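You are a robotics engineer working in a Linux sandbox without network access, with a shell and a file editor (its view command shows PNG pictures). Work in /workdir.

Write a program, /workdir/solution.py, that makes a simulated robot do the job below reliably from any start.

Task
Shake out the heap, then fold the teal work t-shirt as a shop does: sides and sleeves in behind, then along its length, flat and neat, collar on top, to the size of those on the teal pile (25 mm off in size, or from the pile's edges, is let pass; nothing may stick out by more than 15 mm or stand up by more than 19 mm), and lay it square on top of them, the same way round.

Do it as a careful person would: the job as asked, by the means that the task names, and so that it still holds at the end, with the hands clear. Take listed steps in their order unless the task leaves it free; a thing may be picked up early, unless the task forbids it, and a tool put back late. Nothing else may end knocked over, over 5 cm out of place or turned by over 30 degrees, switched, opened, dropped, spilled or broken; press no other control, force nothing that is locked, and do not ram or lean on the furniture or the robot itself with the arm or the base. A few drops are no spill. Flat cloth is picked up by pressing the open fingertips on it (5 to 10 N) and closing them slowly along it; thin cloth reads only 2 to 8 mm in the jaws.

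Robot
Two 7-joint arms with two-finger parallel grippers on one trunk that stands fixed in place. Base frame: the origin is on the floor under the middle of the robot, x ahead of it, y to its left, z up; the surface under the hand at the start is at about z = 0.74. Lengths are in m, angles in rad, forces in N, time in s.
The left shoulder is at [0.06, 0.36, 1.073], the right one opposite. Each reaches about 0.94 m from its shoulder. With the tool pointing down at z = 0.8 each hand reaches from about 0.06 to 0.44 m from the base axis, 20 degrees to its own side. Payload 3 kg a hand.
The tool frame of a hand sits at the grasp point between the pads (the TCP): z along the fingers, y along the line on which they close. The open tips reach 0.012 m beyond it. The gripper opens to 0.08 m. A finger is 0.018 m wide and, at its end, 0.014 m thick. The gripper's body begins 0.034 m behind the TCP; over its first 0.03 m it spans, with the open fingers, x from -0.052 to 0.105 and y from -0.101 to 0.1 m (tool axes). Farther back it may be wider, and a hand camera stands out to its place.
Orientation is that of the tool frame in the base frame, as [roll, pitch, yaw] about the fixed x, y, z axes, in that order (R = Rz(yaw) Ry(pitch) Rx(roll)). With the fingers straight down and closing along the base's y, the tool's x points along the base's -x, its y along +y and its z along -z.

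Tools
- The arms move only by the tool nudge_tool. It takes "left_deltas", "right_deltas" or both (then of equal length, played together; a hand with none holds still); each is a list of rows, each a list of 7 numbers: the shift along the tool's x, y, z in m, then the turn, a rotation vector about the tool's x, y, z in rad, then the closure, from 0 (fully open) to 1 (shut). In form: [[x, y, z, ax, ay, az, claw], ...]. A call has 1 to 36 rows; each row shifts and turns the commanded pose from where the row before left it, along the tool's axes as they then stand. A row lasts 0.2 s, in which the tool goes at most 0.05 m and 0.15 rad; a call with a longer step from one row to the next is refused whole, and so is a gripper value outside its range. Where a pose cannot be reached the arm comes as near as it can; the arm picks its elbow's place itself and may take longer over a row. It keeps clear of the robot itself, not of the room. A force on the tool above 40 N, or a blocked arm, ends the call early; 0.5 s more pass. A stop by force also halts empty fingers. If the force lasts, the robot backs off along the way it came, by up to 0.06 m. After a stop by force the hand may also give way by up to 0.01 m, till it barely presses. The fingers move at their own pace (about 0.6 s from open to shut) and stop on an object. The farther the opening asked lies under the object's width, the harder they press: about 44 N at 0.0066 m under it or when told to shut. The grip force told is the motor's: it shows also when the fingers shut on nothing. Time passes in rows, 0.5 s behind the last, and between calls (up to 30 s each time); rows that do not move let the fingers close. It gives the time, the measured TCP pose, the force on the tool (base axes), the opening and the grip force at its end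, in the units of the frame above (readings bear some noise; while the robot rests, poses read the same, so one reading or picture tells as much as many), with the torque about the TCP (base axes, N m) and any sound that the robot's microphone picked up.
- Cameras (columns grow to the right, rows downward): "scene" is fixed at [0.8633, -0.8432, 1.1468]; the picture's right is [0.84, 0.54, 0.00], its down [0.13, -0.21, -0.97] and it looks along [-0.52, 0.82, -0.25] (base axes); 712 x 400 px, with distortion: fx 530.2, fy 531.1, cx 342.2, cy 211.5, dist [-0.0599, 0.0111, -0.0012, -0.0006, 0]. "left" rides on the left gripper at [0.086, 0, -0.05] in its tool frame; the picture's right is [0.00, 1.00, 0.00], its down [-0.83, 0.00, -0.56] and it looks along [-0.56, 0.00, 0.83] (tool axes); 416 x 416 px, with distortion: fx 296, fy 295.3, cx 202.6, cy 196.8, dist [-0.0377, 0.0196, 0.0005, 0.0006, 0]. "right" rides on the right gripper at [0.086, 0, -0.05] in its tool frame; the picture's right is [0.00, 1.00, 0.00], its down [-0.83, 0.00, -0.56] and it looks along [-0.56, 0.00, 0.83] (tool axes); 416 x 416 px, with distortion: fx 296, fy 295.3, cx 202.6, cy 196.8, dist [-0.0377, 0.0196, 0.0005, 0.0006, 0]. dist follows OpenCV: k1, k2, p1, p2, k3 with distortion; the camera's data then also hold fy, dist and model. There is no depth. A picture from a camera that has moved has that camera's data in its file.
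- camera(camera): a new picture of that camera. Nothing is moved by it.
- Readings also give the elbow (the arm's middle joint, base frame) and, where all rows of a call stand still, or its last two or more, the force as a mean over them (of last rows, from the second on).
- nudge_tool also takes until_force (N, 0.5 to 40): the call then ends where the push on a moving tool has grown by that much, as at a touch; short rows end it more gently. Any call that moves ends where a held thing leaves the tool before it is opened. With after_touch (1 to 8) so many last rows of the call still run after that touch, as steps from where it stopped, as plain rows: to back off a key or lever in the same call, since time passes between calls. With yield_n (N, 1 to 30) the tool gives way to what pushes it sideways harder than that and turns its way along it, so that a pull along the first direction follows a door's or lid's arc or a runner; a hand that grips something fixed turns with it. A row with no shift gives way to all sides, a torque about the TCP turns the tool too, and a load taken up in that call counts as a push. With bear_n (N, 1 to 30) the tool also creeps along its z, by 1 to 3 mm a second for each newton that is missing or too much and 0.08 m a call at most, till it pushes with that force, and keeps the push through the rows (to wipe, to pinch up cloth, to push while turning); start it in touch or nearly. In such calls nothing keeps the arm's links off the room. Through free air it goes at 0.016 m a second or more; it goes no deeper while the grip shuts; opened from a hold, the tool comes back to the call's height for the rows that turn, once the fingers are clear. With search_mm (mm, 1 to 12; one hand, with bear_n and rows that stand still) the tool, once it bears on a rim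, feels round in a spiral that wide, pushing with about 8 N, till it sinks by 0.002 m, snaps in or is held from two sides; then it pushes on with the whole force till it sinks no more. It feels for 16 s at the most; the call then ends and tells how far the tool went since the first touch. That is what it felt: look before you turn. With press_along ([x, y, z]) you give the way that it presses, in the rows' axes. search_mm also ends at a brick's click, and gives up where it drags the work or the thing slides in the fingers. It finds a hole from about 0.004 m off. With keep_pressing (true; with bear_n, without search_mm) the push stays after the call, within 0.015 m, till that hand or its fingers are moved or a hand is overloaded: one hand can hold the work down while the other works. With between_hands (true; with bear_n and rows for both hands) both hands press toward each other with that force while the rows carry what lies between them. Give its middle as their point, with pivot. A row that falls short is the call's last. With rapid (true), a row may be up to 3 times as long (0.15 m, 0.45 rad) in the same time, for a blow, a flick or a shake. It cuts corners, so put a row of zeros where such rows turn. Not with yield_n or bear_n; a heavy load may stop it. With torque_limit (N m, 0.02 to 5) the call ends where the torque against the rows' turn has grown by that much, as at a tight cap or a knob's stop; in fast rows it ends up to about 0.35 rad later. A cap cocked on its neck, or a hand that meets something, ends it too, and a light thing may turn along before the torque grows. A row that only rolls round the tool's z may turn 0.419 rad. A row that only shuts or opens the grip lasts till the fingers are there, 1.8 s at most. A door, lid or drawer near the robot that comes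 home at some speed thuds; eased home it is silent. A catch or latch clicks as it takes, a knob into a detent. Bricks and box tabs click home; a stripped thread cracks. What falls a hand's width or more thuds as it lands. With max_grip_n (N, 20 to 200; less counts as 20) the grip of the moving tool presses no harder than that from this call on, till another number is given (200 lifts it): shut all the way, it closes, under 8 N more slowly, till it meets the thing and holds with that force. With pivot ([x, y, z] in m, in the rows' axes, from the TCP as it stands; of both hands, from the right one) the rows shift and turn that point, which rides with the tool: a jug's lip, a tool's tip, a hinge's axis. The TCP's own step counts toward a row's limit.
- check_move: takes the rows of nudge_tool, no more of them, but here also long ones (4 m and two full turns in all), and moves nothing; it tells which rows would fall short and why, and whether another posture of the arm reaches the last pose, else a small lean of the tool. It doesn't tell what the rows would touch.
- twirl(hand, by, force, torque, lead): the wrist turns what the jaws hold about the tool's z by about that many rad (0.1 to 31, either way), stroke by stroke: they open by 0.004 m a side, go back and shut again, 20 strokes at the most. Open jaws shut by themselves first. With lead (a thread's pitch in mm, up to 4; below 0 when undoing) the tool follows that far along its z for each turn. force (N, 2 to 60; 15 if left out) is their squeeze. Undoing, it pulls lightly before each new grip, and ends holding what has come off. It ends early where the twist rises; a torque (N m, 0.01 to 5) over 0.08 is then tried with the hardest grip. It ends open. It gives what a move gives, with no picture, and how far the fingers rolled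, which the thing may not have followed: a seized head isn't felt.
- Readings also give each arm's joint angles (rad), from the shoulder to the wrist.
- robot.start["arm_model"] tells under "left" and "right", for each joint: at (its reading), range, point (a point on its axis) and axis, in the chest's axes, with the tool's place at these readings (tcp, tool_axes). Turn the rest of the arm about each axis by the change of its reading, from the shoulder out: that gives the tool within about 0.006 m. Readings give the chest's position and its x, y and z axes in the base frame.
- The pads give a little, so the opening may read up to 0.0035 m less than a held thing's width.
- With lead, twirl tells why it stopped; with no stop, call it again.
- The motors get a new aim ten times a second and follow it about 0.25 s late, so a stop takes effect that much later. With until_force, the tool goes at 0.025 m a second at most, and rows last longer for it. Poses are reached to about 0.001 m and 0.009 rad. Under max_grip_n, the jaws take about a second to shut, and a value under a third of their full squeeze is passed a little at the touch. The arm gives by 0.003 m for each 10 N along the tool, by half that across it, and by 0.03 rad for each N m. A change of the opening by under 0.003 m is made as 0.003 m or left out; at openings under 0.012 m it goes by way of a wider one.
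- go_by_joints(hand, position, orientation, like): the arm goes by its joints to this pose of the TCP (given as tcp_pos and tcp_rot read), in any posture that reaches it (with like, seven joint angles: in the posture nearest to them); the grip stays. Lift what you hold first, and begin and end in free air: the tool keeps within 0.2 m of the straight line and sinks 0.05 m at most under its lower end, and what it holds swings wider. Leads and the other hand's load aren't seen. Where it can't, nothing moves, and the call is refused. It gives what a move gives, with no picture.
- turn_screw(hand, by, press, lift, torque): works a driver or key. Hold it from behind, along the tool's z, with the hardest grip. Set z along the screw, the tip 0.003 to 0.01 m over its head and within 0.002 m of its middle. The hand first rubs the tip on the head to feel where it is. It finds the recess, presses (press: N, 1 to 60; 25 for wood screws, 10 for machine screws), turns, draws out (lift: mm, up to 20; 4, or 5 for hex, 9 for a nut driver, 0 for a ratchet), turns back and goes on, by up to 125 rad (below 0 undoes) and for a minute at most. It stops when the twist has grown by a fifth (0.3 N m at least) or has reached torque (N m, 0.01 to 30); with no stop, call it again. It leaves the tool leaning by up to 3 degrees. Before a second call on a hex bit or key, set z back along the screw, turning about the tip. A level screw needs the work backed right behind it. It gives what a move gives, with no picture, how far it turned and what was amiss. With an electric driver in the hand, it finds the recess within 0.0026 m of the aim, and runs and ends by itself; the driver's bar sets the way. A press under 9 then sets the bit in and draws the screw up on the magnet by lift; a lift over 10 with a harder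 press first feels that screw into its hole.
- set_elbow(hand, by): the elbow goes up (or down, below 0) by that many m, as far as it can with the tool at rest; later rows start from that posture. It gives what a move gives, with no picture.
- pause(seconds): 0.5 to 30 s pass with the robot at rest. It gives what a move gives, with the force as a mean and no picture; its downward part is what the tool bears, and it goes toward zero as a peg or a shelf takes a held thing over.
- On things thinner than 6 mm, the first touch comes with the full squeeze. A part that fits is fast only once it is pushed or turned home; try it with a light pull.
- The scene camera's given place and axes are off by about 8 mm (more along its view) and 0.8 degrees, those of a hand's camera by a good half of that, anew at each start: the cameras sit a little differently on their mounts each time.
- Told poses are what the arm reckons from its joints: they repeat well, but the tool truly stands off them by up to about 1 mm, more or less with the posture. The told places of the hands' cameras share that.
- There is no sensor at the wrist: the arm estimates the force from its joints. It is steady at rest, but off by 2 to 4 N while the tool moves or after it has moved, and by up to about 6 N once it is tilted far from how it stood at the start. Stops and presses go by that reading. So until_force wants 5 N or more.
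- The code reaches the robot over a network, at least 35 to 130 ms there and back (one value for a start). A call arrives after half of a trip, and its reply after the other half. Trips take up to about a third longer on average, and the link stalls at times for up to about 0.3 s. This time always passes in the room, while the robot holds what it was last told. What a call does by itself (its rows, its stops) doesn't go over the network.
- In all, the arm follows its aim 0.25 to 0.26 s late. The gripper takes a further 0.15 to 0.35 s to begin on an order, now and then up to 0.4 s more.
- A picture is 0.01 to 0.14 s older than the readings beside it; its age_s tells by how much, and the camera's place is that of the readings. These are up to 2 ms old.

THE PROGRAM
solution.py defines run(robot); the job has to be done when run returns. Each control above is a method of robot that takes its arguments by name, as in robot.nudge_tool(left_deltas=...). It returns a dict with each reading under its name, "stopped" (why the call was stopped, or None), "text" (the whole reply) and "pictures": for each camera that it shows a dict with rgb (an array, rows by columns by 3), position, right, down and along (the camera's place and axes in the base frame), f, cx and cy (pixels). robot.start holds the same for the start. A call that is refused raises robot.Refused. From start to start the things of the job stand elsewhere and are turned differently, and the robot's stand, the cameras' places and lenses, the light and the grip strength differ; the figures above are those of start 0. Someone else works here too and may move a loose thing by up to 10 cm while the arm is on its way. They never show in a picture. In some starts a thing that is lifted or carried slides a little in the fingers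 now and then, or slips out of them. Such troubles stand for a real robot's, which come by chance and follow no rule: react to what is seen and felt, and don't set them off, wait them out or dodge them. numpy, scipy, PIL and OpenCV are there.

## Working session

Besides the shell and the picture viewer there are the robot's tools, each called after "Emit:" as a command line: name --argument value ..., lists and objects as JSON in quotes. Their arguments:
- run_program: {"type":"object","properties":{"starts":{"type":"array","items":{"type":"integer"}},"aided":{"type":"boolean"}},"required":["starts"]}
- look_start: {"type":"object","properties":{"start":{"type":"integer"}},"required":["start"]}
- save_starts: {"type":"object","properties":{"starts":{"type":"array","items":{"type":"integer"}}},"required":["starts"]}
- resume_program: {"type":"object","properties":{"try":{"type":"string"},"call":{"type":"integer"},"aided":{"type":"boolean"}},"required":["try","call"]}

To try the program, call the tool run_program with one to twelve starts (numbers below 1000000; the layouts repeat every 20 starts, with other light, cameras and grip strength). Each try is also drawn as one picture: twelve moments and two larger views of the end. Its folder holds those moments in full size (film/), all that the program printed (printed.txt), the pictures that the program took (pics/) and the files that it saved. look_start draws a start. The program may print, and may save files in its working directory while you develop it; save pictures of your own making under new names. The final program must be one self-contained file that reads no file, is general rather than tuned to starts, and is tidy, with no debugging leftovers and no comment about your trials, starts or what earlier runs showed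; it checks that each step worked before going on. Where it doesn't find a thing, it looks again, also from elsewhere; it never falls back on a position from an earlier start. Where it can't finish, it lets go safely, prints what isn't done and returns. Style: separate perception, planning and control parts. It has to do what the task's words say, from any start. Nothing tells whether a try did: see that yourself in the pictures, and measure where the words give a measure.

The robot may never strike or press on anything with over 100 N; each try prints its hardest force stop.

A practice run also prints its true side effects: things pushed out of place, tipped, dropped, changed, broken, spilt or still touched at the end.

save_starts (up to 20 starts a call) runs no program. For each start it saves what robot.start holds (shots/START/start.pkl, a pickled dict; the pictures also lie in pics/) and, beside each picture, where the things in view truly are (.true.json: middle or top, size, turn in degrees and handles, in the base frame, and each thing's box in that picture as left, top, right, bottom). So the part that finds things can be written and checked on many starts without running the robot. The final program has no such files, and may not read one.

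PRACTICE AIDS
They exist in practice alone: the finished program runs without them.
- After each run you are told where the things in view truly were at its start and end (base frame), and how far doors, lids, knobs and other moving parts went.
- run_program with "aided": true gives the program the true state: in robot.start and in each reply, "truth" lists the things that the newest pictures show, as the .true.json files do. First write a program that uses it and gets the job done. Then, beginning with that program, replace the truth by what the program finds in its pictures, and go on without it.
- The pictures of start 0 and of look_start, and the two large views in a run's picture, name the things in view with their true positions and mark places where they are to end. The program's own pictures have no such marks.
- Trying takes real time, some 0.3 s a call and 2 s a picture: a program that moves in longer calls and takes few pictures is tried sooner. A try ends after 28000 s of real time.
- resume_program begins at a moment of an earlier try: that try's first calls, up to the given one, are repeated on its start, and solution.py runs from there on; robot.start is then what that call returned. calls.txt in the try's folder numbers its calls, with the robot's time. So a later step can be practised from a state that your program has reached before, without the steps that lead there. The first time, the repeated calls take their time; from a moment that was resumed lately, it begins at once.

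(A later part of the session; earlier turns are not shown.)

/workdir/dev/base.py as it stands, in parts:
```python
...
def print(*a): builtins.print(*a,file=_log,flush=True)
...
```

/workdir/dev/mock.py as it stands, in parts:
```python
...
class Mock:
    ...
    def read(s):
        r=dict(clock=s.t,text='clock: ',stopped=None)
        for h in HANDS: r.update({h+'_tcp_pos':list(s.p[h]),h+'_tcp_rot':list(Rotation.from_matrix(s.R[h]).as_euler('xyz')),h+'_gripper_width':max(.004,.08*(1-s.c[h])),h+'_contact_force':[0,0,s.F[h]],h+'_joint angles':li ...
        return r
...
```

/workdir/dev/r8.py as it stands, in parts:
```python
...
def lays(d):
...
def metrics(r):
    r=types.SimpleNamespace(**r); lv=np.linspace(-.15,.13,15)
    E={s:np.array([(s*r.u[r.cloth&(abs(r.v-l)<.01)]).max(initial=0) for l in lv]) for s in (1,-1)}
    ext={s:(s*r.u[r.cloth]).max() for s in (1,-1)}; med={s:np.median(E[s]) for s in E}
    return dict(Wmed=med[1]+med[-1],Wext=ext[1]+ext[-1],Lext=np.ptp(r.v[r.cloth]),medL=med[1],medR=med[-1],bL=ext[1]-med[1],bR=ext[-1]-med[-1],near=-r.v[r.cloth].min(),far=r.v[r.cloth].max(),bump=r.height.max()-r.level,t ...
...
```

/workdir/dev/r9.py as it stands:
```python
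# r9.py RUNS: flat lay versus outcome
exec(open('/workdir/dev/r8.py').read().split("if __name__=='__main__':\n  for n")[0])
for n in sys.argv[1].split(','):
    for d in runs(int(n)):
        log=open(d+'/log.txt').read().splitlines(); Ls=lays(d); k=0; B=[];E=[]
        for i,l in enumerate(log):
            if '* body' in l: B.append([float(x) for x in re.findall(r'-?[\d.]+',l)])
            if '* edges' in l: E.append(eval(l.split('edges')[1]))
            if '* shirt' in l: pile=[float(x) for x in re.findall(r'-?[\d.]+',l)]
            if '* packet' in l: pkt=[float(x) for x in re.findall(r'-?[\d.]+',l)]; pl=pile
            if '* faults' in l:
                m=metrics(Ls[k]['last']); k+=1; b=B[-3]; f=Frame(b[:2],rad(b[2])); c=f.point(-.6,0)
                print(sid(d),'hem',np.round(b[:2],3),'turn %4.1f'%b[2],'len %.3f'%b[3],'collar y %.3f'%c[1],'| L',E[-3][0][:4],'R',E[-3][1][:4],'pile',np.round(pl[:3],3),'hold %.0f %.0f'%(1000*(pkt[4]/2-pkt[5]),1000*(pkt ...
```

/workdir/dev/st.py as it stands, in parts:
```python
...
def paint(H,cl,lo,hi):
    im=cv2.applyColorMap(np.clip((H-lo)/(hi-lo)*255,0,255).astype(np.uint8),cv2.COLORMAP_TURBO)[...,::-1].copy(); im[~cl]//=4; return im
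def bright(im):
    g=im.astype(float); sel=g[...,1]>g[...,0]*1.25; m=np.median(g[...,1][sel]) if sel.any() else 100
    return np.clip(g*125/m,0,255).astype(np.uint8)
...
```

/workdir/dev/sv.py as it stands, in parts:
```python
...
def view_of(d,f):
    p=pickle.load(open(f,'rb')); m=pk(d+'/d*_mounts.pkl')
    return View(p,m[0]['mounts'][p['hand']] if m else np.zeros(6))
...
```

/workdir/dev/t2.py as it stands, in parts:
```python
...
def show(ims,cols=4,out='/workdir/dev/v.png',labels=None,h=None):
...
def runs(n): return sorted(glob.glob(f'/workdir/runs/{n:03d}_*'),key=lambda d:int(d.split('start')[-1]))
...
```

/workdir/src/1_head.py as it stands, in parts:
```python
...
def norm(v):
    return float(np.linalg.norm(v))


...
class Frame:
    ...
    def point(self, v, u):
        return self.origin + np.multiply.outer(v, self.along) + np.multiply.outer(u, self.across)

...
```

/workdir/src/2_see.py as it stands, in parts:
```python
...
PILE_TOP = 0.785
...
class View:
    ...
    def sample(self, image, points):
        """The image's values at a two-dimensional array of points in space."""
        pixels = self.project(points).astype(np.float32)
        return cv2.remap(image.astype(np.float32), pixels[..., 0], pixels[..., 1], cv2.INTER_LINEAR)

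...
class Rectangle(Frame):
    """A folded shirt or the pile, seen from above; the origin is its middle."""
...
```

```bash
cd /workdir; for d in runs/041_* runs/043_*; do python3 - $d <<'E'
import sys,re
L=open(sys.argv[1]+'/log.txt').read().splitlines()
for i,l in enumerate(L):
    if '* shirt' in l: pile=l[10:34]
    if '* packet' in l: pk=l[l.index('{'):]; P=pile
    if 'let_go<turn_onto' in l or ('blocked' in l and 'turn_onto' in l):
        k=i if 'blocked' in l else max(j for j in range(i) if 'carry<turn_onto' in L[j])
        f=lambda s:re.sub(r' F=.*q=',' q=',s).strip()
        print(sys.argv[1][-3:],P,pk,f(L[k+1]),f(L[k+2]),'BLOCKED' if 'blocked' in l else '', 'NOTE' if 'NOTE' in L[k+3] else '')
E
done
```

```text
112 [ 0.492 -0.497] 12.166 0 {left: 0.119, right: -0.079} l p=[ 0.315 -0.412  0.824] q=[1.1, 1.0, 0.1, 1.4, -0.1, 0.1, -0.1] r p=[ 0.356 -0.608  0.825] q=[-0.9, 0.1, 0.2, 2.8, -0.1, 0.3, -2.4]  
112 [ 0.478 -0.446] 11.763 0 {left: 0.080, right: -0.080} l p=[ 0.31  -0.396  0.824] q=[1.1, 0.9, 0.1, 1.5, -0.0, 0.1, -0.1] r p=[ 0.343 -0.559  0.824] q=[-0.5, 0.0, -0.1, 2.9, 0.0, 0.2, -2.4]  
113 [ 0.479 -0.446] 12.089 0 {left: 0.082, right: -0.082} l p=[ 0.312 -0.394  0.823] q=[1.1, 0.9, 0.1, 1.5, -0.1, 0.1, -0.1] r p=[ 0.346 -0.561  0.823] q=[-0.9, 0.0, 0.2, 2.9, -0.0, 0.2, -2.4]  
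113 [ 0.481 -0.459] 11.955 0 {left: 0.082, right: -0.082} l p=[ 0.314 -0.407  0.825] q=[1.2, 1.0, 0.1, 1.5, -0.0, 0.1, -0.2] r p=[ 0.348 -0.574  0.824] q=[-0.5, 0.1, -0.1, 2.8, 0.0, 0.2, -2.4]  
114 [ 0.511 -0.464] 13.500 0 {left: 0.105, right: -0.080} l p=[ 0.336 -0.397  0.824] q=[1.1, 1.0, 0.2, 1.5, -0.2, 0.1, -0.0] r p=[ 0.38  -0.578  0.824] q=[-0.5, 0.1, -0.1, 2.8, 0.0, 0.3, -2.4]  
114 [ 0.502 -0.453] 12.765 0 {left: 0.090, right: -0.080} l p=[ 0.334 -0.398  0.822] q=[1.1, 1.0, 0.1, 1.5, -0.0, 0.1, -0.2] r p=[ 0.372 -0.569  0.822] q=[-0.6, 0.1, 0.0, 2.8, 0.0, 0.2, -2.4]  
115 [ 0.478 -0.442] 11.923 0 {left: 0.084, right: -0.084} l p=[ 0.312 -0.39   0.823] q=[1.1, 0.9, 0.2, 1.6, -0.2, 0.1, -0.1] r p=[ 0.348 -0.56   0.823] q=[-0.6, 0.0, 0.0, 2.9, -0.0, 0.2, -2.4]  
116 [ 0.483 -0.444] 10.610 0 {left: 0.081, right: -0.081} l p=[ 0.318 -0.389  0.823] q=[1.1, 0.9, 0.2, 1.6, -0.1, 0.1, -0.1] r p=[ 0.346 -0.552  0.824] q=[-0.5, 0.0, -0.1, 2.9, -0.0, 0.2, -2.3]  
117 [ 0.479 -0.45 ] 11.202 0 {left: 0.084, right: -0.084} l p=[ 0.312 -0.394  0.823] q=[1.1, 0.9, 0.2, 1.5, -0.1, 0.1, -0.1] r p=[ 0.347 -0.563  0.821] q=[-0.7, 0.1, 0.1, 2.9, 0.0, 0.2, -2.4]  
117 [ 0.476 -0.437] 11.350 0 {left: 0.084, right: -0.084} l p=[ 0.307 -0.382  0.824] q=[1.1, 0.9, 0.1, 1.6, -0.0, 0.0, -0.2] r p=[ 0.342 -0.552  0.824] q=[-0.8, 0.0, 0.2, 2.9, 0.0, 0.2, -2.4]  
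118 [ 0.471 -0.463] 12.636 0 {left: 0.082, right: -0.082} l p=[ 0.303 -0.414  0.822] q=[1.1, 1.0, 0.1, 1.4, -0.2, 0.1, 0.0] r p=[ 0.339 -0.579  0.823] q=[-0.5, 0.0, -0.2, 2.9, 0.0, 0.2, -2.5]  
118 [ 0.468 -0.464] 11.409 0 {left: 0.086, right: -0.086} l p=[ 0.3   -0.41   0.823] q=[1.1, 1.0, 0.1, 1.5, -0.2, 0.1, -0.0] r p=[ 0.332 -0.581  0.825] q=[-0.4, 0.0, -0.3, 2.9, 0.0, 0.2, -2.5]  
119 [ 0.489 -0.496] 14.057 0 {left: 0.113, right: -0.083} l p=[ 0.314 -0.422  0.822] q=[1.1, 1.0, 0.2, 1.4, -0.3, 0.1, 0.1] r p=[ 0.363 -0.614  0.822] q=[-0.7, 0.1, 0.0, 2.7, 0.0, 0.3, -2.5]  
119 [ 0.482 -0.457] 13.858 0 {left: 0.083, right: -0.083} l p=[ 0.315 -0.414  0.823] q=[1.1, 1.0, 0.1, 1.4, -0.3, 0.1, 0.1] r p=[ 0.353 -0.575  0.824] q=[-0.6, 0.1, -0.0, 2.8, 0.0, 0.2, -2.4]  
120 [ 0.486 -0.465] 10.593 0 {left: 0.099, right: -0.084} l p=[ 0.314 -0.393  0.824] q=[1.1, 0.9, 0.2, 1.5, -0.1, 0.1, -0.2] r p=[ 0.35  -0.579  0.823] q=[-0.8, 0.1, 0.1, 2.8, -0.0, 0.2, -2.4]  
121 [ 0.482 -0.454] 11.502 0 {left: 0.083, right: -0.083} l p=[ 0.315 -0.401  0.824] q=[1.1, 1.0, 0.2, 1.5, -0.2, 0.1, -0.0] r p=[ 0.347 -0.567  0.824] q=[-0.5, 0.0, -0.1, 2.9, 0.0, 0.2, -2.4]  
121 [ 0.478 -0.448] 13.624 0 {left: 0.086, right: -0.086} l p=[ 0.31  -0.396  0.822] q=[1.2, 0.9, 0.1, 1.5, -0.0, 0.1, -0.1] r p=[ 0.351 -0.569  0.823] q=[-0.9, 0.1, 0.3, 2.9, -0.0, 0.2, -2.4]  
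122 [ 0.48  -0.436] 13.719 0 {left: 0.077, right: -0.077} l p=[ 0.313 -0.395  0.823] q=[1.1, 0.9, 0.1, 1.5, -0.1, 0.1, -0.0] r p=[ 0.352 -0.551  0.822] q=[-0.7, 0.0, 0.1, 2.9, -0.0, 0.2, -2.4]  
123 [ 0.494 -0.45 ] 11.108 0 {left: 0.088, right: -0.083} l p=[ 0.327 -0.391  0.823] q=[1.2, 0.9, 0.1, 1.5, 0.3, 0.1, -0.4] r p=[ 0.359 -0.564  0.824] q=[-0.7, 0.1, 0.1, 2.8, -0.0, 0.2, -2.3]  
124 [ 0.475 -0.44 ] 13.286 0 {left: 0.083, right: -0.083} l p=[ 0.307 -0.392  0.822] q=[1.2, 0.9, 0.1, 1.6, -0.1, 0.1, -0.0] r p=[ 0.346 -0.561  0.823] q=[-0.5, 0.0, -0.1, 2.9, 0.0, 0.2, -2.4]  
125 [ 0.477 -0.451] 11.361 0 {left: 0.078, right: -0.078} l p=[ 0.311 -0.402  0.824] q=[1.1, 1.0, 0.1, 1.5, -0.1, 0.1, -0.1] r p=[ 0.34  -0.559  0.823] q=[-0.4, 0.0, -0.2, 2.9, 0.0, 0.2, -2.4]  
125 [ 0.473 -0.437] 12.088 0 {left: 0.084, right: -0.084} l p=[ 0.304 -0.382  0.823] q=[1.1, 0.9, 0.1, 1.6, -0.1, 0.0, -0.1] r p=[ 0.341 -0.552  0.823] q=[-0.8, 0.0, 0.2, 2.9, -0.0, 0.2, -2.4]  
126 [ 0.486 -0.49 ] 11.545 0 {left: 0.114, right: -0.074} l p=[ 0.313 -0.406  0.823] q=[1.2, 1.0, 0.1, 1.5, 0.1, 0.1, -0.2] r p=[ 0.348 -0.593  0.825] q=[-0.6, 0.1, -0.0, 2.8, 0.0, 0.3, -2.5]  
126 [ 0.478 -0.453] 11.210 0 {left: 0.081, right: -0.081} l p=[ 0.312 -0.402  0.824] q=[1.1, 1.0, 0.2, 1.5, -0.2, 0.1, -0.0] r p=[ 0.342 -0.563  0.824] q=[-0.5, 0.0, -0.2, 2.9, 0.0, 0.2, -2.4]  
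127 [ 0.469 -0.455] 11.678 0 {left: 0.076, right: -0.076} l p=[ 0.302 -0.41   0.824] q=[1.1, 1.0, 0.2, 1.5, -0.2, 0.1, -0.0] r p=[ 0.335 -0.565  0.823] q=[-0.5, 0.0, -0.2, 2.9, 0.0, 0.2, -2.4]  
128 [ 0.483 -0.46 ] 11.559 0 {left: 0.085, right: -0.085} l p=[ 0.315 -0.407  0.823] q=[1.1, 1.0, 0.1, 1.5, -0.1, 0.1, -0.1] r p=[ 0.35  -0.575  0.823] q=[-0.5, 0.1, -0.2, 2.8, 0.1, 0.2, -2.5]  
129 [ 0.484 -0.486] 13.550 0 {left: 0.101, right: -0.081} l p=[ 0.329 -0.418  0.836] q=[1.3, 1.0, -0.0, 1.4, 0.3, 0.2, -0.4] r p=[ 0.372 -0.6    0.836] q=[-0.7, 0.1, 0.0, 2.7, -0.0, 0.3, -2.4] BLOCKED 
129 [ 0.478 -0.453] 12.827 0 {left: 0.082, right: -0.082} l p=[ 0.309 -0.403  0.824] q=[1.1, 1.0, 0.2, 1.5, -0.3, 0.1, 0.1] r p=[ 0.345 -0.571  0.825] q=[-0.7, 0.0, 0.0, 2.9, -0.0, 0.2, -2.4]  
130 [ 0.473 -0.456] 11.740 0 {left: 0.083, right: -0.083} l p=[ 0.306 -0.405  0.824] q=[1.1, 1.0, 0.1, 1.5, -0.1, 0.1, -0.1] r p=[ 0.341 -0.573  0.824] q=[-0.5, 0.0, -0.2, 2.9, 0.1, 0.2, -2.5]  
131 [ 0.479 -0.463] 13.661 0 {left: 0.086, right: -0.086} l p=[ 0.31  -0.414  0.825] q=[1.2, 1.0, 0.1, 1.4, -0.1, 0.1, -0.0] r p=[ 0.352 -0.585  0.823] q=[-0.6, 0.1, -0.1, 2.8, 0.0, 0.2, -2.5]  
132 [ 0.478 -0.434] 12.054 0 {left: 0.074, right: -0.074} l p=[ 0.315 -0.388  0.823] q=[1.1, 0.9, 0.1, 1.6, -0.1, 0.0, -0.1] r p=[ 0.345 -0.538  0.822] q=[-0.9, 0.0, 0.3, 2.9, -0.0, 0.2, -2.3]  
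133 [ 0.482 -0.448] 12.957 0 {left: 0.075, right: -0.075} l p=[ 0.319 -0.409  0.822] q=[1.1, 1.0, 0.1, 1.4, -0.2, 0.1, -0.0] r p=[ 0.351 -0.558  0.823] q=[-0.5, 0.0, -0.1, 2.9, 0.0, 0.2, -2.4]  
134 [ 0.507 -0.457] 13.870 0 {left: 0.094, right: -0.079} l p=[ 0.337 -0.4    0.821] q=[1.1, 1.0, 0.2, 1.5, -0.3, 0.1, 0.0] r p=[ 0.374 -0.571  0.825] q=[-0.6, 0.1, -0.0, 2.8, -0.0, 0.3, -2.4]  
138 [ 0.471 -0.459] 11.018 0 {left: 0.081, right: -0.081} l p=[ 0.307 -0.407  0.823] q=[1.1, 1.0, 0.1, 1.5, -0.1, 0.1, -0.1] r p=[ 0.338 -0.57   0.822] q=[-0.4, 0.0, -0.2, 2.9, 0.1, 0.2, -2.4]  
138 [ 0.473 -0.431] 11.480 0 {left: 0.082, right: -0.082} l p=[ 0.309 -0.378  0.824] q=[1.1, 0.9, 0.1, 1.6, -0.0, 0.0, -0.1] r p=[ 0.341 -0.545  0.823] q=[-0.4, 0.0, -0.1, 2.9, 0.0, 0.2, -2.4]  
```

```bash
cd /workdir; cat > dev/r12.py <<'E'
# r12.py RUN [all]: final relief of the last (or each) lay
exec(open('/workdir/dev/r8.py').read().split("if __name__=='__main__':\n  for n")[0])
import types
ims=[];lab=[]
for d in runs(int(sys.argv[1])):
    Ls=lays(d); F=sorted(glob.glob(d+'/p*_inspect_right.pkl')); log=open(d+'/log.txt').read().splitlines(); j=-1; idx=[]
    for t in log:
        if '* laid' in t: j+=1
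        if '* faults' in t: idx.append(j)
    for k,l in enumerate(Ls):
        if (k==len(Ls)-1)==bool(sys.argv[2:]): continue
        m=metrics(l['last']); print(sid(d),k,*[f'{q}={1000*x:.0f}' for q,x in m.items()],'face',l['last']['face_up'])
        r=types.SimpleNamespace(**l['last']); p=Rectangle(*r.pile); v=view_of(d,F[5*idx[k]+4])
        rgb=v.sample(v.rgb,np.dstack([p.point(r.v,r.u),PILE_TOP+np.where(r.cloth,r.height,.01)]))
        for im in (bright(rgb),paint(r.height,r.cloth,0,.05)):
            im=cv2.resize(im,None,fx=1.25,fy=1.25); px=lambda v,u:(int((u+.21)*625),int((v+.25)*625)); cv2.rectangle(im,px(-p.length/2,-p.width/2),px(p.length/2,p.width/2),(255,255,255),1); ims.append(im); lab.append(f'{sid(d)}.{k}')
show(ims,6,labels=lab)
E
python3 dev/r12.py 43
```

```text
124 0 Wmed=274 Wext=280 Lext=364 medL=130 medR=144 bL=2 bR=4 near=180 far=184 bump=12 top=38 pw=285 pl=354 face True
125 1 Wmed=284 Wext=292 Lext=366 medL=140 medR=144 bL=4 bR=4 near=182 far=184 bump=8 top=33 pw=284 pl=355 face True
126 1 Wmed=278 Wext=288 Lext=378 medL=140 medR=138 bL=4 bR=6 near=184 far=194 bump=9 top=33 pw=285 pl=355 face True
127 0 Wmed=272 Wext=286 Lext=370 medL=138 medR=134 bL=4 bR=10 near=180 far=190 bump=10 top=35 pw=280 pl=354 face True
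128 0 Wmed=280 Wext=288 Lext=366 medL=140 medR=140 bL=4 bR=4 near=178 far=188 bump=13 top=37 pw=282 pl=354 face True
129 0 Wmed=274 Wext=282 Lext=376 medL=142 medR=132 bL=4 bR=4 near=184 far=192 bump=13 top=37 pw=283 pl=354 face True
130 0 Wmed=270 Wext=276 Lext=358 medL=134 medR=136 bL=4 bR=2 near=184 far=174 bump=11 top=37 pw=282 pl=352 face True
131 0 Wmed=288 Wext=292 Lext=364 medL=140 medR=148 bL=4 bR=0 near=178 far=186 bump=10 top=34 pw=283 pl=352 face True
132 0 Wmed=266 Wext=272 Lext=362 medL=134 medR=132 bL=4 bR=2 near=176 far=186 bump=9 top=35 pw=280 pl=352 face True
133 0 Wmed=264 Wext=272 Lext=362 medL=120 medR=144 bL=4 bR=4 near=178 far=184 bump=8 top=35 pw=279 pl=350 face True
134 0 Wmed=268 Wext=280 Lext=366 medL=138 medR=130 bL=2 bR=10 near=186 far=180 bump=9 top=34 pw=282 pl=353 face True
138 1 Wmed=280 Wext=288 Lext=360 medL=136 medR=144 bL=6 bR=2 near=178 far=182 bump=9 top=33 pw=281 pl=351 face True
```

View /workdir/dev/v.png

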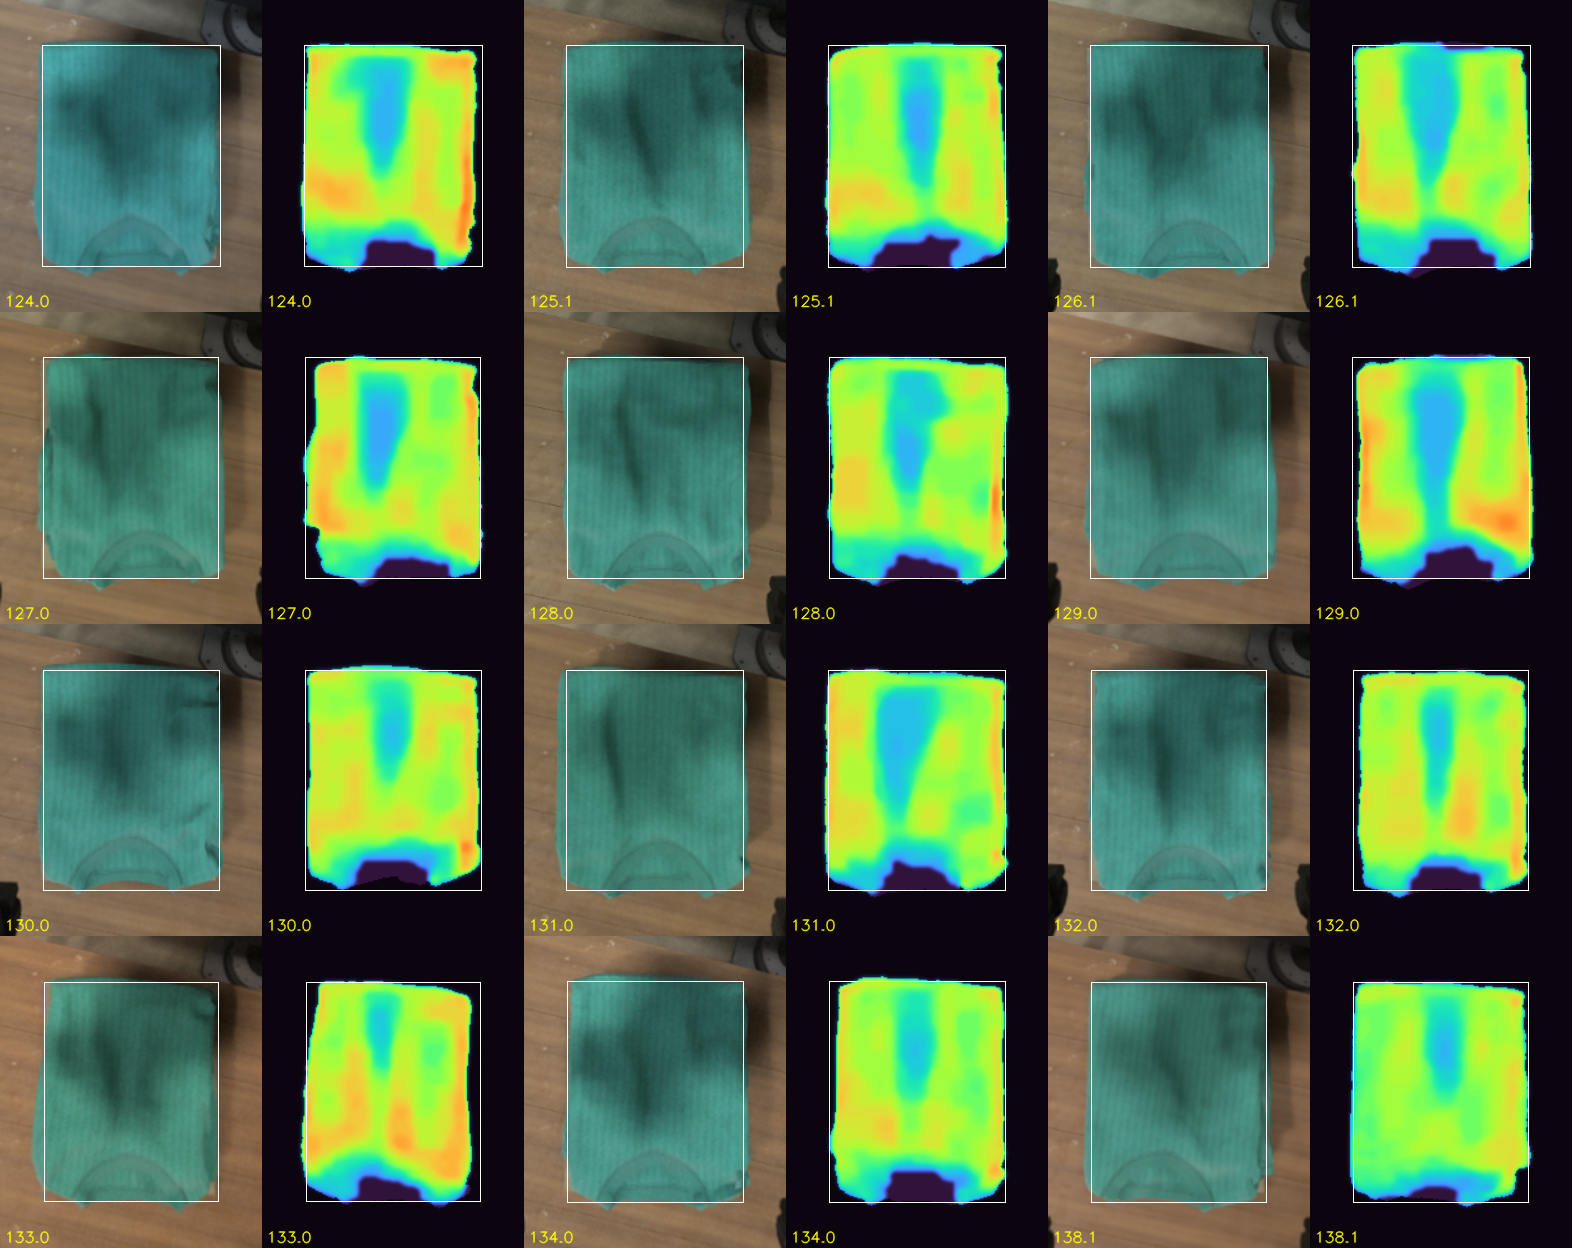

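```bash
cd /workdir; python3 dev/r9.py 43; for s in 126 129; do grep -E "\* (body|edges|packet|landing|push|grips)" runs/043_start$s/log.txt | head -12 | cut -c1-200; done; python3 - <<'E'
import glob,re,numpy as np
for d in sorted(glob.glob('runs/0[34][0-9]_*')):
    try: L=open(d+'/log.txt').read().splitlines()
    except: continue
    last=None
    for l in L:
        if '* push' in l: last=None
        m=re.match(r'  \* shirt \[ *([-\d.]+) +([-\d.]+) *\]',l)
        if m:
            p=np.array(m.groups(),float)
            if last is not None and np.linalg.norm(p-last)>0.02: print(d,last,p)
            last=p
E
```

```text
124 hem [ 0.879 -0.043] turn  8.7 len 0.677 collar y -0.134 | L [284, 314, 288, 260] R [286, 273, 259, 240] pile [ 0.475 -0.44  13.286] hold 60 60 | Wmed=274 Wext=280 bL=2 bR=4
125 hem [ 0.885 -0.062] turn  8.4 len 0.681 collar y -0.150 | L [305, 332, 298, 262] R [279, 274, 262, 242] pile [ 0.477 -0.451 11.361] hold 61 61 | Wmed=300 Wext=344 bL=8 bR=36
125 hem [ 0.886 -0.051] turn  8.9 len 0.681 collar y -0.144 | L [297, 319, 313, 281] R [291, 282, 264, 246] pile [ 0.473 -0.437 12.088] hold 60 60 | Wmed=284 Wext=292 bL=4 bR=4
126 hem [ 0.886 -0.06 ] turn  8.7 len 0.682 collar y -0.151 | L [279, 305, 297, 282] R [281, 272, 257, 243] pile [ 0.486 -0.49  11.545] hold 20 60 | Wmed=278 Wext=304 bL=14 bR=12
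126 hem [ 0.89  -0.065] turn  7.0 len 0.680 collar y -0.138 | L [294, 349, 335, 305] R [292, 280, 266, 246] pile [ 0.478 -0.453 11.21 ] hold 60 60 | Wmed=278 Wext=288 bL=4 bR=6
127 hem [ 0.887 -0.066] turn  7.2 len 0.684 collar y -0.141 | L [308, 300, 278, 259] R [290, 281, 262, 245] pile [ 0.469 -0.455 11.678] hold 61 61 | Wmed=272 Wext=286 bL=4 bR=10
128 hem [ 0.89  -0.067] turn  7.7 len 0.680 collar y -0.148 | L [287, 296, 275, 254] R [292, 280, 260, 243] pile [ 0.483 -0.46  11.559] hold 60 60 | Wmed=280 Wext=288 bL=4 bR=4
129 hem [ 0.88  -0.065] turn  8.3 len 0.672 collar y -0.151 | L [304, 324, 298, 261] R [287, 276, 262, 244] pile [ 0.478 -0.453 12.827] hold 60 60 | Wmed=274 Wext=282 bL=4 bR=4
130 hem [ 0.888 -0.061] turn  9.3 len 0.681 collar y -0.158 | L [290, 315, 309, 271] R [289, 277, 261, 242] pile [ 0.473 -0.456 11.74 ] hold 59 59 | Wmed=270 Wext=276 bL=4 bR=2
131 hem [ 0.893 -0.062] turn  8.7 len 0.685 collar y -0.153 | L [285, 312, 305, 269] R [289, 276, 260, 241] pile [ 0.479 -0.463 13.661] hold 60 60 | Wmed=288 Wext=292 bL=4 bR=0
132 hem [ 0.883 -0.061] turn  6.7 len 0.669 collar y -0.131 | L [309, 300, 276, 254] R [297, 284, 262, 242] pile [ 0.478 -0.434 12.054] hold 61 61 | Wmed=266 Wext=272 bL=4 bR=2
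133 hem [ 0.88  -0.058] turn  8.8 len 0.678 collar y -0.150 | L [296, 316, 290, 268] R [216, 292, 289, 283] pile [ 0.482 -0.448 12.957] hold 60 60 | Wmed=264 Wext=272 bL=4 bR=4
134 hem [ 0.884 -0.065] turn  7.8 len 0.677 collar y -0.146 | L [297, 315, 286, 257] R [293, 283, 267, 246] pile [ 0.507 -0.457 13.87 ] hold 45 60 | Wmed=268 Wext=280 bL=2 bR=10
138 hem [ 0.887 -0.065] turn  8.9 len 0.680 collar y -0.158 | L [302, 356, 338, 306] R [289, 277, 261, 243] pile [ 0.471 -0.459 11.018] hold 60 60 | Wmed=268 Wext=284 bL=4 bR=12
138 hem [ 0.891 -0.065] turn  5.6 len 0.678 collar y -0.124 | L [310, 321, 315, 307] R [293, 292, 271, 254] pile [ 0.473 -0.431 11.48 ] hold 60 60 | Wmed=280 Wext=288 bL=6 bR=2
  * body [ 0.886 -0.06 ] 8.715 0.682 0.455
  * edges [[279, 305, 297, 282, 229, 229, 229, 227, 228, 227, 227, 225], [281, 272, 257, 243, 231, 230, 228, 228, 226, 227, 228, 226]]
  * grips {left: [-0.579, 0.263], right: [-0.028, 0.210]}
  * body [ 0.882 -0.028] 8.501 0.678 0.383
  * edges [[246, 271, 262, 245, 193, 194, 192, 192, 190, 187, 188, 185], [229, 223, 212, 202, 193, 193, 194, 194, 190, 185, 190, 189]]
  * grips {right: [-0.529, 0.253], left: [-0.028, 0.170]}
  * body [ 0.889 -0.07 ] 10.404 0.684 0.263
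  * edges [[137, 138, 136, 134, 134, 133, 132, 131, 130, 129, 127, 123], [165, 162, 150, 140, 132, 133, 133, 133, 129, 124, 129, 130]]
  * landing [-0.499 -0.009] 4.146
  * push [ 0.504 -0.706] 9.893 [ 0.488 -0.496] 12.000 [[[ 0.497 -0.601], -2.303], [[ 0.488 -0.496], 12.000]]
  * packet [ 0.583 -0.121] 14.550 0.369 0.267 {left: 0.114, right: -0.074}
  * push [ 0.486 -0.494] 12.839 [ 0.504 -0.706] 9.893 [[[ 0.496 -0.6  ], -1.892], [[ 0.504 -0.706], 9.893]]
  * body [ 0.882 -0.043] 12.315 0.675 0.464
  * edges [[266, 319, 316, 285, 239, 235, 234, 231, 230, 228, 228, 224], [281, 270, 255, 237, 233, 234, 234, 234, 231, 229, 227, 218]]
  * grips {left: [-0.568, 0.264], right: [-0.028, 0.205]}
  * body [ 0.878 -0.007] 12.345 0.682 0.387
  * edges [[235, 284, 278, 248, 201, 199, 197, 194, 192, 189, 187, 181], [205, 206, 203, 198, 197, 200, 198, 195, 192, 188, 188, 182]]
  * grips {right: [-0.513, 0.267], left: [-0.028, 0.166]}
  * body [ 0.888 -0.057] 13.203 0.681 0.267
  * edges [[144, 144, 142, 140, 141, 140, 136, 135, 133, 130, 126, 123], [148, 148, 146, 143, 138, 140, 139, 135, 132, 128, 129, 122]]
  * landing [-0.491 -0.002] 0.501
  * push [ 0.504 -0.745] 4.731 [ 0.487 -0.49 ] 12.000 [[[ 0.499 -0.617], -0.741], [[ 0.487 -0.49 ], 12.000]]
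  * packet [ 0.593 -0.129] 13.703 0.377 0.282 {left: 0.101, right: -0.081}
  * push [ 0.485 -0.483] 11.428 [ 0.504 -0.745] 4.731 [[[ 0.498 -0.613], 0.175], [[ 0.504 -0.745], 4.731]]
```

```bash
cd /workdir; grep -l "does not lie flat" runs/0[23]*/log.txt runs/04*/log.txt 2>/dev/null; grep -h "TROUBLE" runs/03[0-9]_*/log.txt runs/04*/log.txt | cut -c1-90 | sort | uniq -c | sort -rn | head -20; grep -n -E "^#|\* body" runs/043_start129/log.txt | sed -n '55,75p' | cut -c1-110
```

```text
     12   * TROUBLE the left hand did not get to its place
      8   * TROUBLE the right hand holds no cloth
      8   * TROUBLE the right hand does not find the table
      7   * TROUBLE the right hand did not get to its place
      3   * TROUBLE the shirt does not open
      3   * TROUBLE the left hand does not find the table
      3   * TROUBLE stopped in row 2 (left hand): the arm was blocked (arm near the other arm); th
      3   * TROUBLE stopped in row 1 (left hand): the arm was blocked (arm near the other arm); th
      2   * TROUBLE the right hand cannot get at the shirt's tip
      1   * TROUBLE the left hand holds no cloth
      1   * TROUBLE the hem does not lie out
      1   * TROUBLE stopped in row 8 (left hand): the arm was blocked (arm near the other arm); th
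      1   * TROUBLE stopped in row 20 (right hand): the force on the tool passed its limit at 40 N
      1   * TROUBLE stopped in row 16 (left hand): the arm was blocked (arm near the other arm); t
      1   * TROUBLE stopped in row 14 (left hand): the force on the tool passed its limit at 40 N 
138:#55 tighten<shake_and_lay t=129.6 real=858 stopped in row 1 (left hand): the force on the tool changed by 
141:#56 tighten<shake_and_lay t=130.9 real=869 stopped in row 1 (left hand): the force on the tool changed by 
147:#57 shake_and_lay<open_out t=133.5 real=891  
150:#58 carry<shake_and_lay t=136.6 real=911  
153:#59 carry<shake_and_lay t=142.7 real=963  
156:#60 let_go<shake_and_lay t=145.5 real=977  
159:#61 survey<fold_sides t=151.0 real=981  
162:#62 camera left
163:#63 camera right
165:  * body [ 0.882 -0.043] 12.315 0.675 0.464
170:#64 fold_side<fold_sides t=158.5 real=986  
173:#65 pinch<fold_side t=161.2 real=990  
175:#66 touch_down<pinch t=162.6 real=999  
177:#67 pinch<fold_side t=168.2 real=1044  
179:#68 fold_side<fold_sides t=169.8 real=1057  
182:#69 pinch<fold_side t=172.8 real=1082  
184:#70 touch_down<pinch t=174.3 real=1094  
186:#71 pinch<fold_side t=176.5 real=1115  
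188:#72 fold_side<fold_sides t=178.9 real=1137  
192:#73 wipe_off<fold_side t=180.1 real=1147  
195:#74 wipe_off<fold_side t=181.9 real=1158  
```

```bash
cd /workdir; wc -l src/*.py; cat build.py; cat src/1_head.py src/4_ctrl.py
```

```text
   68 src/1_head.py
  470 src/2_see.py
  259 src/3_plan.py
  176 src/4_ctrl.py
  500 src/5_job.py
   51 src/9_dev.py
 1524 total
import sys,glob
final='--final' in sys.argv
extra=[a for a in sys.argv[1:] if a.endswith('.py')]
parts=[f for f in sorted(glob.glob('/workdir/src/[1-8]*.py'))]
text=''.join(open(f).read() for f in parts+extra)
if final: text=''.join(l for l in text.splitlines(True) if not l.rstrip().endswith('#DEV'))
else: text+=open('/workdir/src/9_dev.py').read()
open('/workdir/solution.py','w').write(text)
compile(text,'solution.py','exec'); print(len(text.splitlines()),'lines')
"""Shake out a t-shirt, fold it as a shop does and lay it square on the pile."""
import contextlib
import re

import cv2
import numpy as np
from scipy.ndimage import gaussian_filter, grey_erosion, map_coordinates
from scipy.optimize import least_squares
from scipy.spatial.transform import Rotation
from scipy.stats import theilslopes

TABLE = 0.74
HANDS = ("left", "right")
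OTHER = {"left": "right", "right": "left"}
SIDE = {"left": 1, "right": -1}
SHOULDER = {"left": np.array([0.06, 0.36, 1.073]), "right": np.array([0.06, -0.36, 1.073])}
REACH = (0.27, 0.87)
QUARTER = np.pi / 2
rad = np.radians


class Trouble(Exception):
    """A step did not come out as it should."""


def vec(*values):
    return np.array(values, float)


def norm(v):
    return float(np.linalg.norm(v))


def unit(v):
    return np.asarray(v, float) / max(norm(v), 1e-9)


def heading(a):
    return vec(np.cos(a), np.sin(a))


def angle(v):
    return float(np.arctan2(v[1], v[0]))


def perp(v):
    return vec(-v[1], v[0])


def wrap(a, period=2 * np.pi):
    return (a + period / 2) % period - period / 2


class Frame:
    """Axes on the table: v runs along the heading, u to the left of it."""

    def __init__(self, origin, turn):
        self.origin, self.turn = np.asarray(origin, float), turn
        self.along, self.across = heading(turn), perp(heading(turn))

    def point(self, v, u):
        return self.origin + np.multiply.outer(v, self.along) + np.multiply.outer(u, self.across)

    def coords(self, points):
        offset = np.asarray(points)[..., :2] - self.origin
        return offset @ self.along, offset @ self.across


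# ------------------------------------------------------------------- control

PINCH_OPENING = 1 - 0.05 / 0.08
NARROW_OPENING = 1 - 0.04 / 0.08
PAT_OPENING = 1 - 0.025 / 0.08
TUCK_OPENING = 1 - 0.016 / 0.08
PINCH_FORCE = 7
HELD_WIDTH = 0.0015
ALL_LAYERS = 0.0035
ARM_GAP = 0.28


class Arms:
    """Moves the two hands and keeps their newest readings."""

    def __init__(self, robot):
        self.robot = robot
        self.readings = dict(robot.start)
        self.jolted = False
        self.hindered = 0
        self.mounts = {hand: np.zeros(6) for hand in HANDS}
        self.closure = {hand: 1.0 if self.width(hand) < 0.02 else 0.0 for hand in HANDS}

    def place(self, hand):
        return np.array(self.readings[hand + "_tcp_pos"], float)

    def axes(self, hand):
        return Rotation.from_euler("xyz", self.readings[hand + "_tcp_rot"]).as_matrix()

    def width(self, hand):
        return self.readings[hand + "_gripper_width"]

    def push(self, hand):
        """How hard a hand presses, straight down or along its fingers."""
        force = np.array(self.readings[hand + "_contact_force"], float)
        return max(force[2], -force @ self.axes(hand)[:, 2])

    def holds(self, hand):
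        return self.closure[hand] > 0.9 and self.width(hand) > HELD_WIDTH

    def here(self, hand):
        place, (yaw, lean) = self.place(hand), yaw_and_lean(self.axes(hand))
        guess = azimuth(hand, place) + SIDE[hand] * self.readings[hand + "_joint angles"][6]
        return vec(*place, guess + wrap(yaw - guess), *lean, KEEP)

    def send(self, rows, **options):
        """One call; returns how many rows ran. A single jolt that leaves no force behind is no reason to give up."""
        try:
            reply = self.robot.nudge_tool(**{hand + "_deltas": r for hand, r in rows.items()}, **options)
        except self.robot.Refused as refusal:
            raise Trouble(f"a move was refused: {refusal}") from refusal
        self.readings.update(reply)
        ends = [int(row) for row in re.findall(r"(?:as far as the arm can:|stopped in) row (\d+)", reply["text"])]
        ran = max(1, min(ends + [max(map(len, rows.values()))]))
        self.closure.update({hand: r[ran - 1][6] for hand, r in rows.items()})
        self.hindered = self.hindered + 1 if "other arm" in reply["text"] else 0
        if self.hindered > 3:
            raise Trouble("the arms are in each other's way")
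        stopped = None if "until_force" in options else reply.get("stopped")
        if stopped and ("force" not in stopped or "back" in stopped or self.jolted):
            raise Trouble(stopped)
        self.jolted = bool(stopped)
        return ran - self.jolted

    def play(self, paths, slack=0.03, **options):
        scale, done = 3 if options.get("rapid") else 1, 0
        while done < max(map(len, paths.values()), default=0):
            done += self.send({hand: to_rows(self.place(hand), self.axes(hand), path[done:done + 36], scale)
                               for hand, path in paths.items()}, **options)
        for hand, path in paths.items():
            miss = norm(self.place(hand) - path[-1][:3])
            if miss > .006: dbg('SHORT', hand, miss, path[-1])  #DEV
            if miss > slack:
                raise Trouble(f"the {hand} hand did not get to its place")

    def go(self, ways, step=0.048, turn=0.14, calm=0, **options):
        """Move hands through way points: {hand: pose or list of poses}."""
        ways = {hand: way if isinstance(way, list) else [way] for hand, way in ways.items()}
        starts = {hand: shifted(self.here(hand), closure=self.closure[hand]) for hand in ways}
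        paths = interpolate(starts, ways, step, turn)
        if calm:
            paths = {hand: calmed([starts[hand]] + path, calm)[1:] for hand, path in paths.items()}
        self.play(paths, **options)

    def unwind(self, hand):
        """Bring the elbow back over the line from shoulder to hand, if it has strayed."""
        joints = list(self.readings[hand + "_joint angles"])
        if abs(joints[2]) > 0.5:
            toward = azimuth(hand, self.place(hand))
            like = [-SIDE[hand] * toward, 0.0, 0.0, joints[3], 0.0, 1.6, float(SIDE[hand] * (self.here(hand)[3] - toward))]
            dbg('unwind', hand, joints)  #DEV
            with contextlib.suppress(self.robot.Refused):
                self.readings.update(self.robot.go_by_joints(hand=hand, position=list(self.readings[hand + "_tcp_pos"]),
                                                             orientation=list(self.readings[hand + "_tcp_rot"]), like=like))

    def skeleton(self, hand):
        """Points along an arm: its column, upper arm, forearm and hand, ten of each."""
        tcp = self.place(hand)
        joints = [SHOULDER[hand] - vec(0, 0, 0.3), SHOULDER[hand], vec(*self.readings[hand + "_elbow"]),
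                  tcp - 0.21 * self.axes(hand)[:, 2], tcp]
        return np.concatenate([np.linspace(a, b, 10) for a, b in zip(joints, joints[1:])])

    def part(self):
        """Where the arms have come close, move the hands straight away from the other arm."""
        for _ in range(6):
            gaps = self.skeleton("left")[:, None] - self.skeleton("right")
            nearest = np.unravel_index(np.linalg.norm(gaps, axis=2).argmin(), gaps.shape[:2])
            dbg('gap', norm(gaps[nearest]), nearest, unit(gaps[nearest]))  #DEV
            if norm(gaps[nearest]) > ARM_GAP:
                return
            for hand, index in zip(HANDS, nearest):
                step = 0.03 * SIDE[hand] * unit(gaps[nearest])
                step[2] = max(step[2], min(0, TABLE + 0.15 - self.place(hand)[2]))
                if index >= 20:
                    with contextlib.suppress(Trouble):
                        self.go({hand: shifted(self.here(hand), *step)})

    def park(self, *hands):
        """Take hands to their own sides, out of each other's way."""
        for _ in range(3):
            with contextlib.suppress(Trouble):
                self.go({hand: parked(hand) for hand in hands})
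                break
            self.part()
        for hand in hands:
            self.unwind(hand)

    def look(self, hand):
        reply = self.robot.camera(camera=hand)
        self.readings.update(reply)
        return View(reply["pictures"][hand], self.mounts[hand])

    def sink(self, hand, z):
        """Lower a hand gently to a height, or till it meets something firm."""
        start = shifted(self.here(hand), closure=self.closure[hand])
        path = np.linspace(start, shifted(start, dz=z - start[2]), 4)[1:]
        self.send({hand: to_rows(self.place(hand), self.axes(hand), path)}, until_force=8)

    def touch_down(self, hands):
        """Press the fingertips on the surface just under them."""
        for _ in range(8):
            self.send({hand: [[0] * 6 + [self.closure[hand]]] * 4 for hand in hands}, bear_n=PINCH_FORCE)
            hands = [hand for hand in hands if self.push(hand) < 0.7 * PINCH_FORCE]
            if not hands:
                return
        raise Trouble(f"the {hands[0]} hand does not find the table")

    def pinch(self, poses, inside, opening=PINCH_OPENING, wanted=HELD_WIDTH):
        """Press the open fingertips on the cloth and close them along it; a hand that gets too little tries farther inside."""
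        for least in (wanted, wanted, HELD_WIDTH):
            self.go({hand: [shifted(p, dz=0.07, closure=opening), shifted(p, dz=0.008, closure=opening)]
                     for hand, p in poses.items()}, slack=0.012)
            self.touch_down(poses)
            self.send({hand: [[0] * 6 + [1]] for hand in poses}, bear_n=PINCH_FORCE)
            poses = {hand: shifted(p, *(0.009 * unit(inside - p[:2]))) for hand, p in poses.items() if self.width(hand) <= least}
            if not poses:
                return
            self.let_go(poses, 0.04)
        self.check_grip(poses)

    def check_grip(self, hands):
        for hand in hands:
            if not self.holds(hand):
                raise Trouble(f"the {hand} hand holds no cloth")

    def let_go(self, hands, rise=0.1):
        """Open the jaws and draw them off the cloth."""
        heights = [0.001, 0.002, 0.003, 0.004, 0.005, 0.02, *np.linspace(0.02, rise, 2 + int(rise / 0.05))[1:]]
        self.play({hand: [shifted(self.here(hand), dz=dz, closure=PINCH_OPENING) for dz in heights] for hand in hands})

    def wipe_off(self, hands, stroke):
        """Open the jaws and stroke the pinched edge over as they leave."""
        self.send({hand: [[0] * 6 + [0.7]] for hand in hands})
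        self.go({hand: [shifted(self.here(hand), *stroke, dz) for dz in (0.002, 0.1)] for hand in hands}, step=0.03)
```

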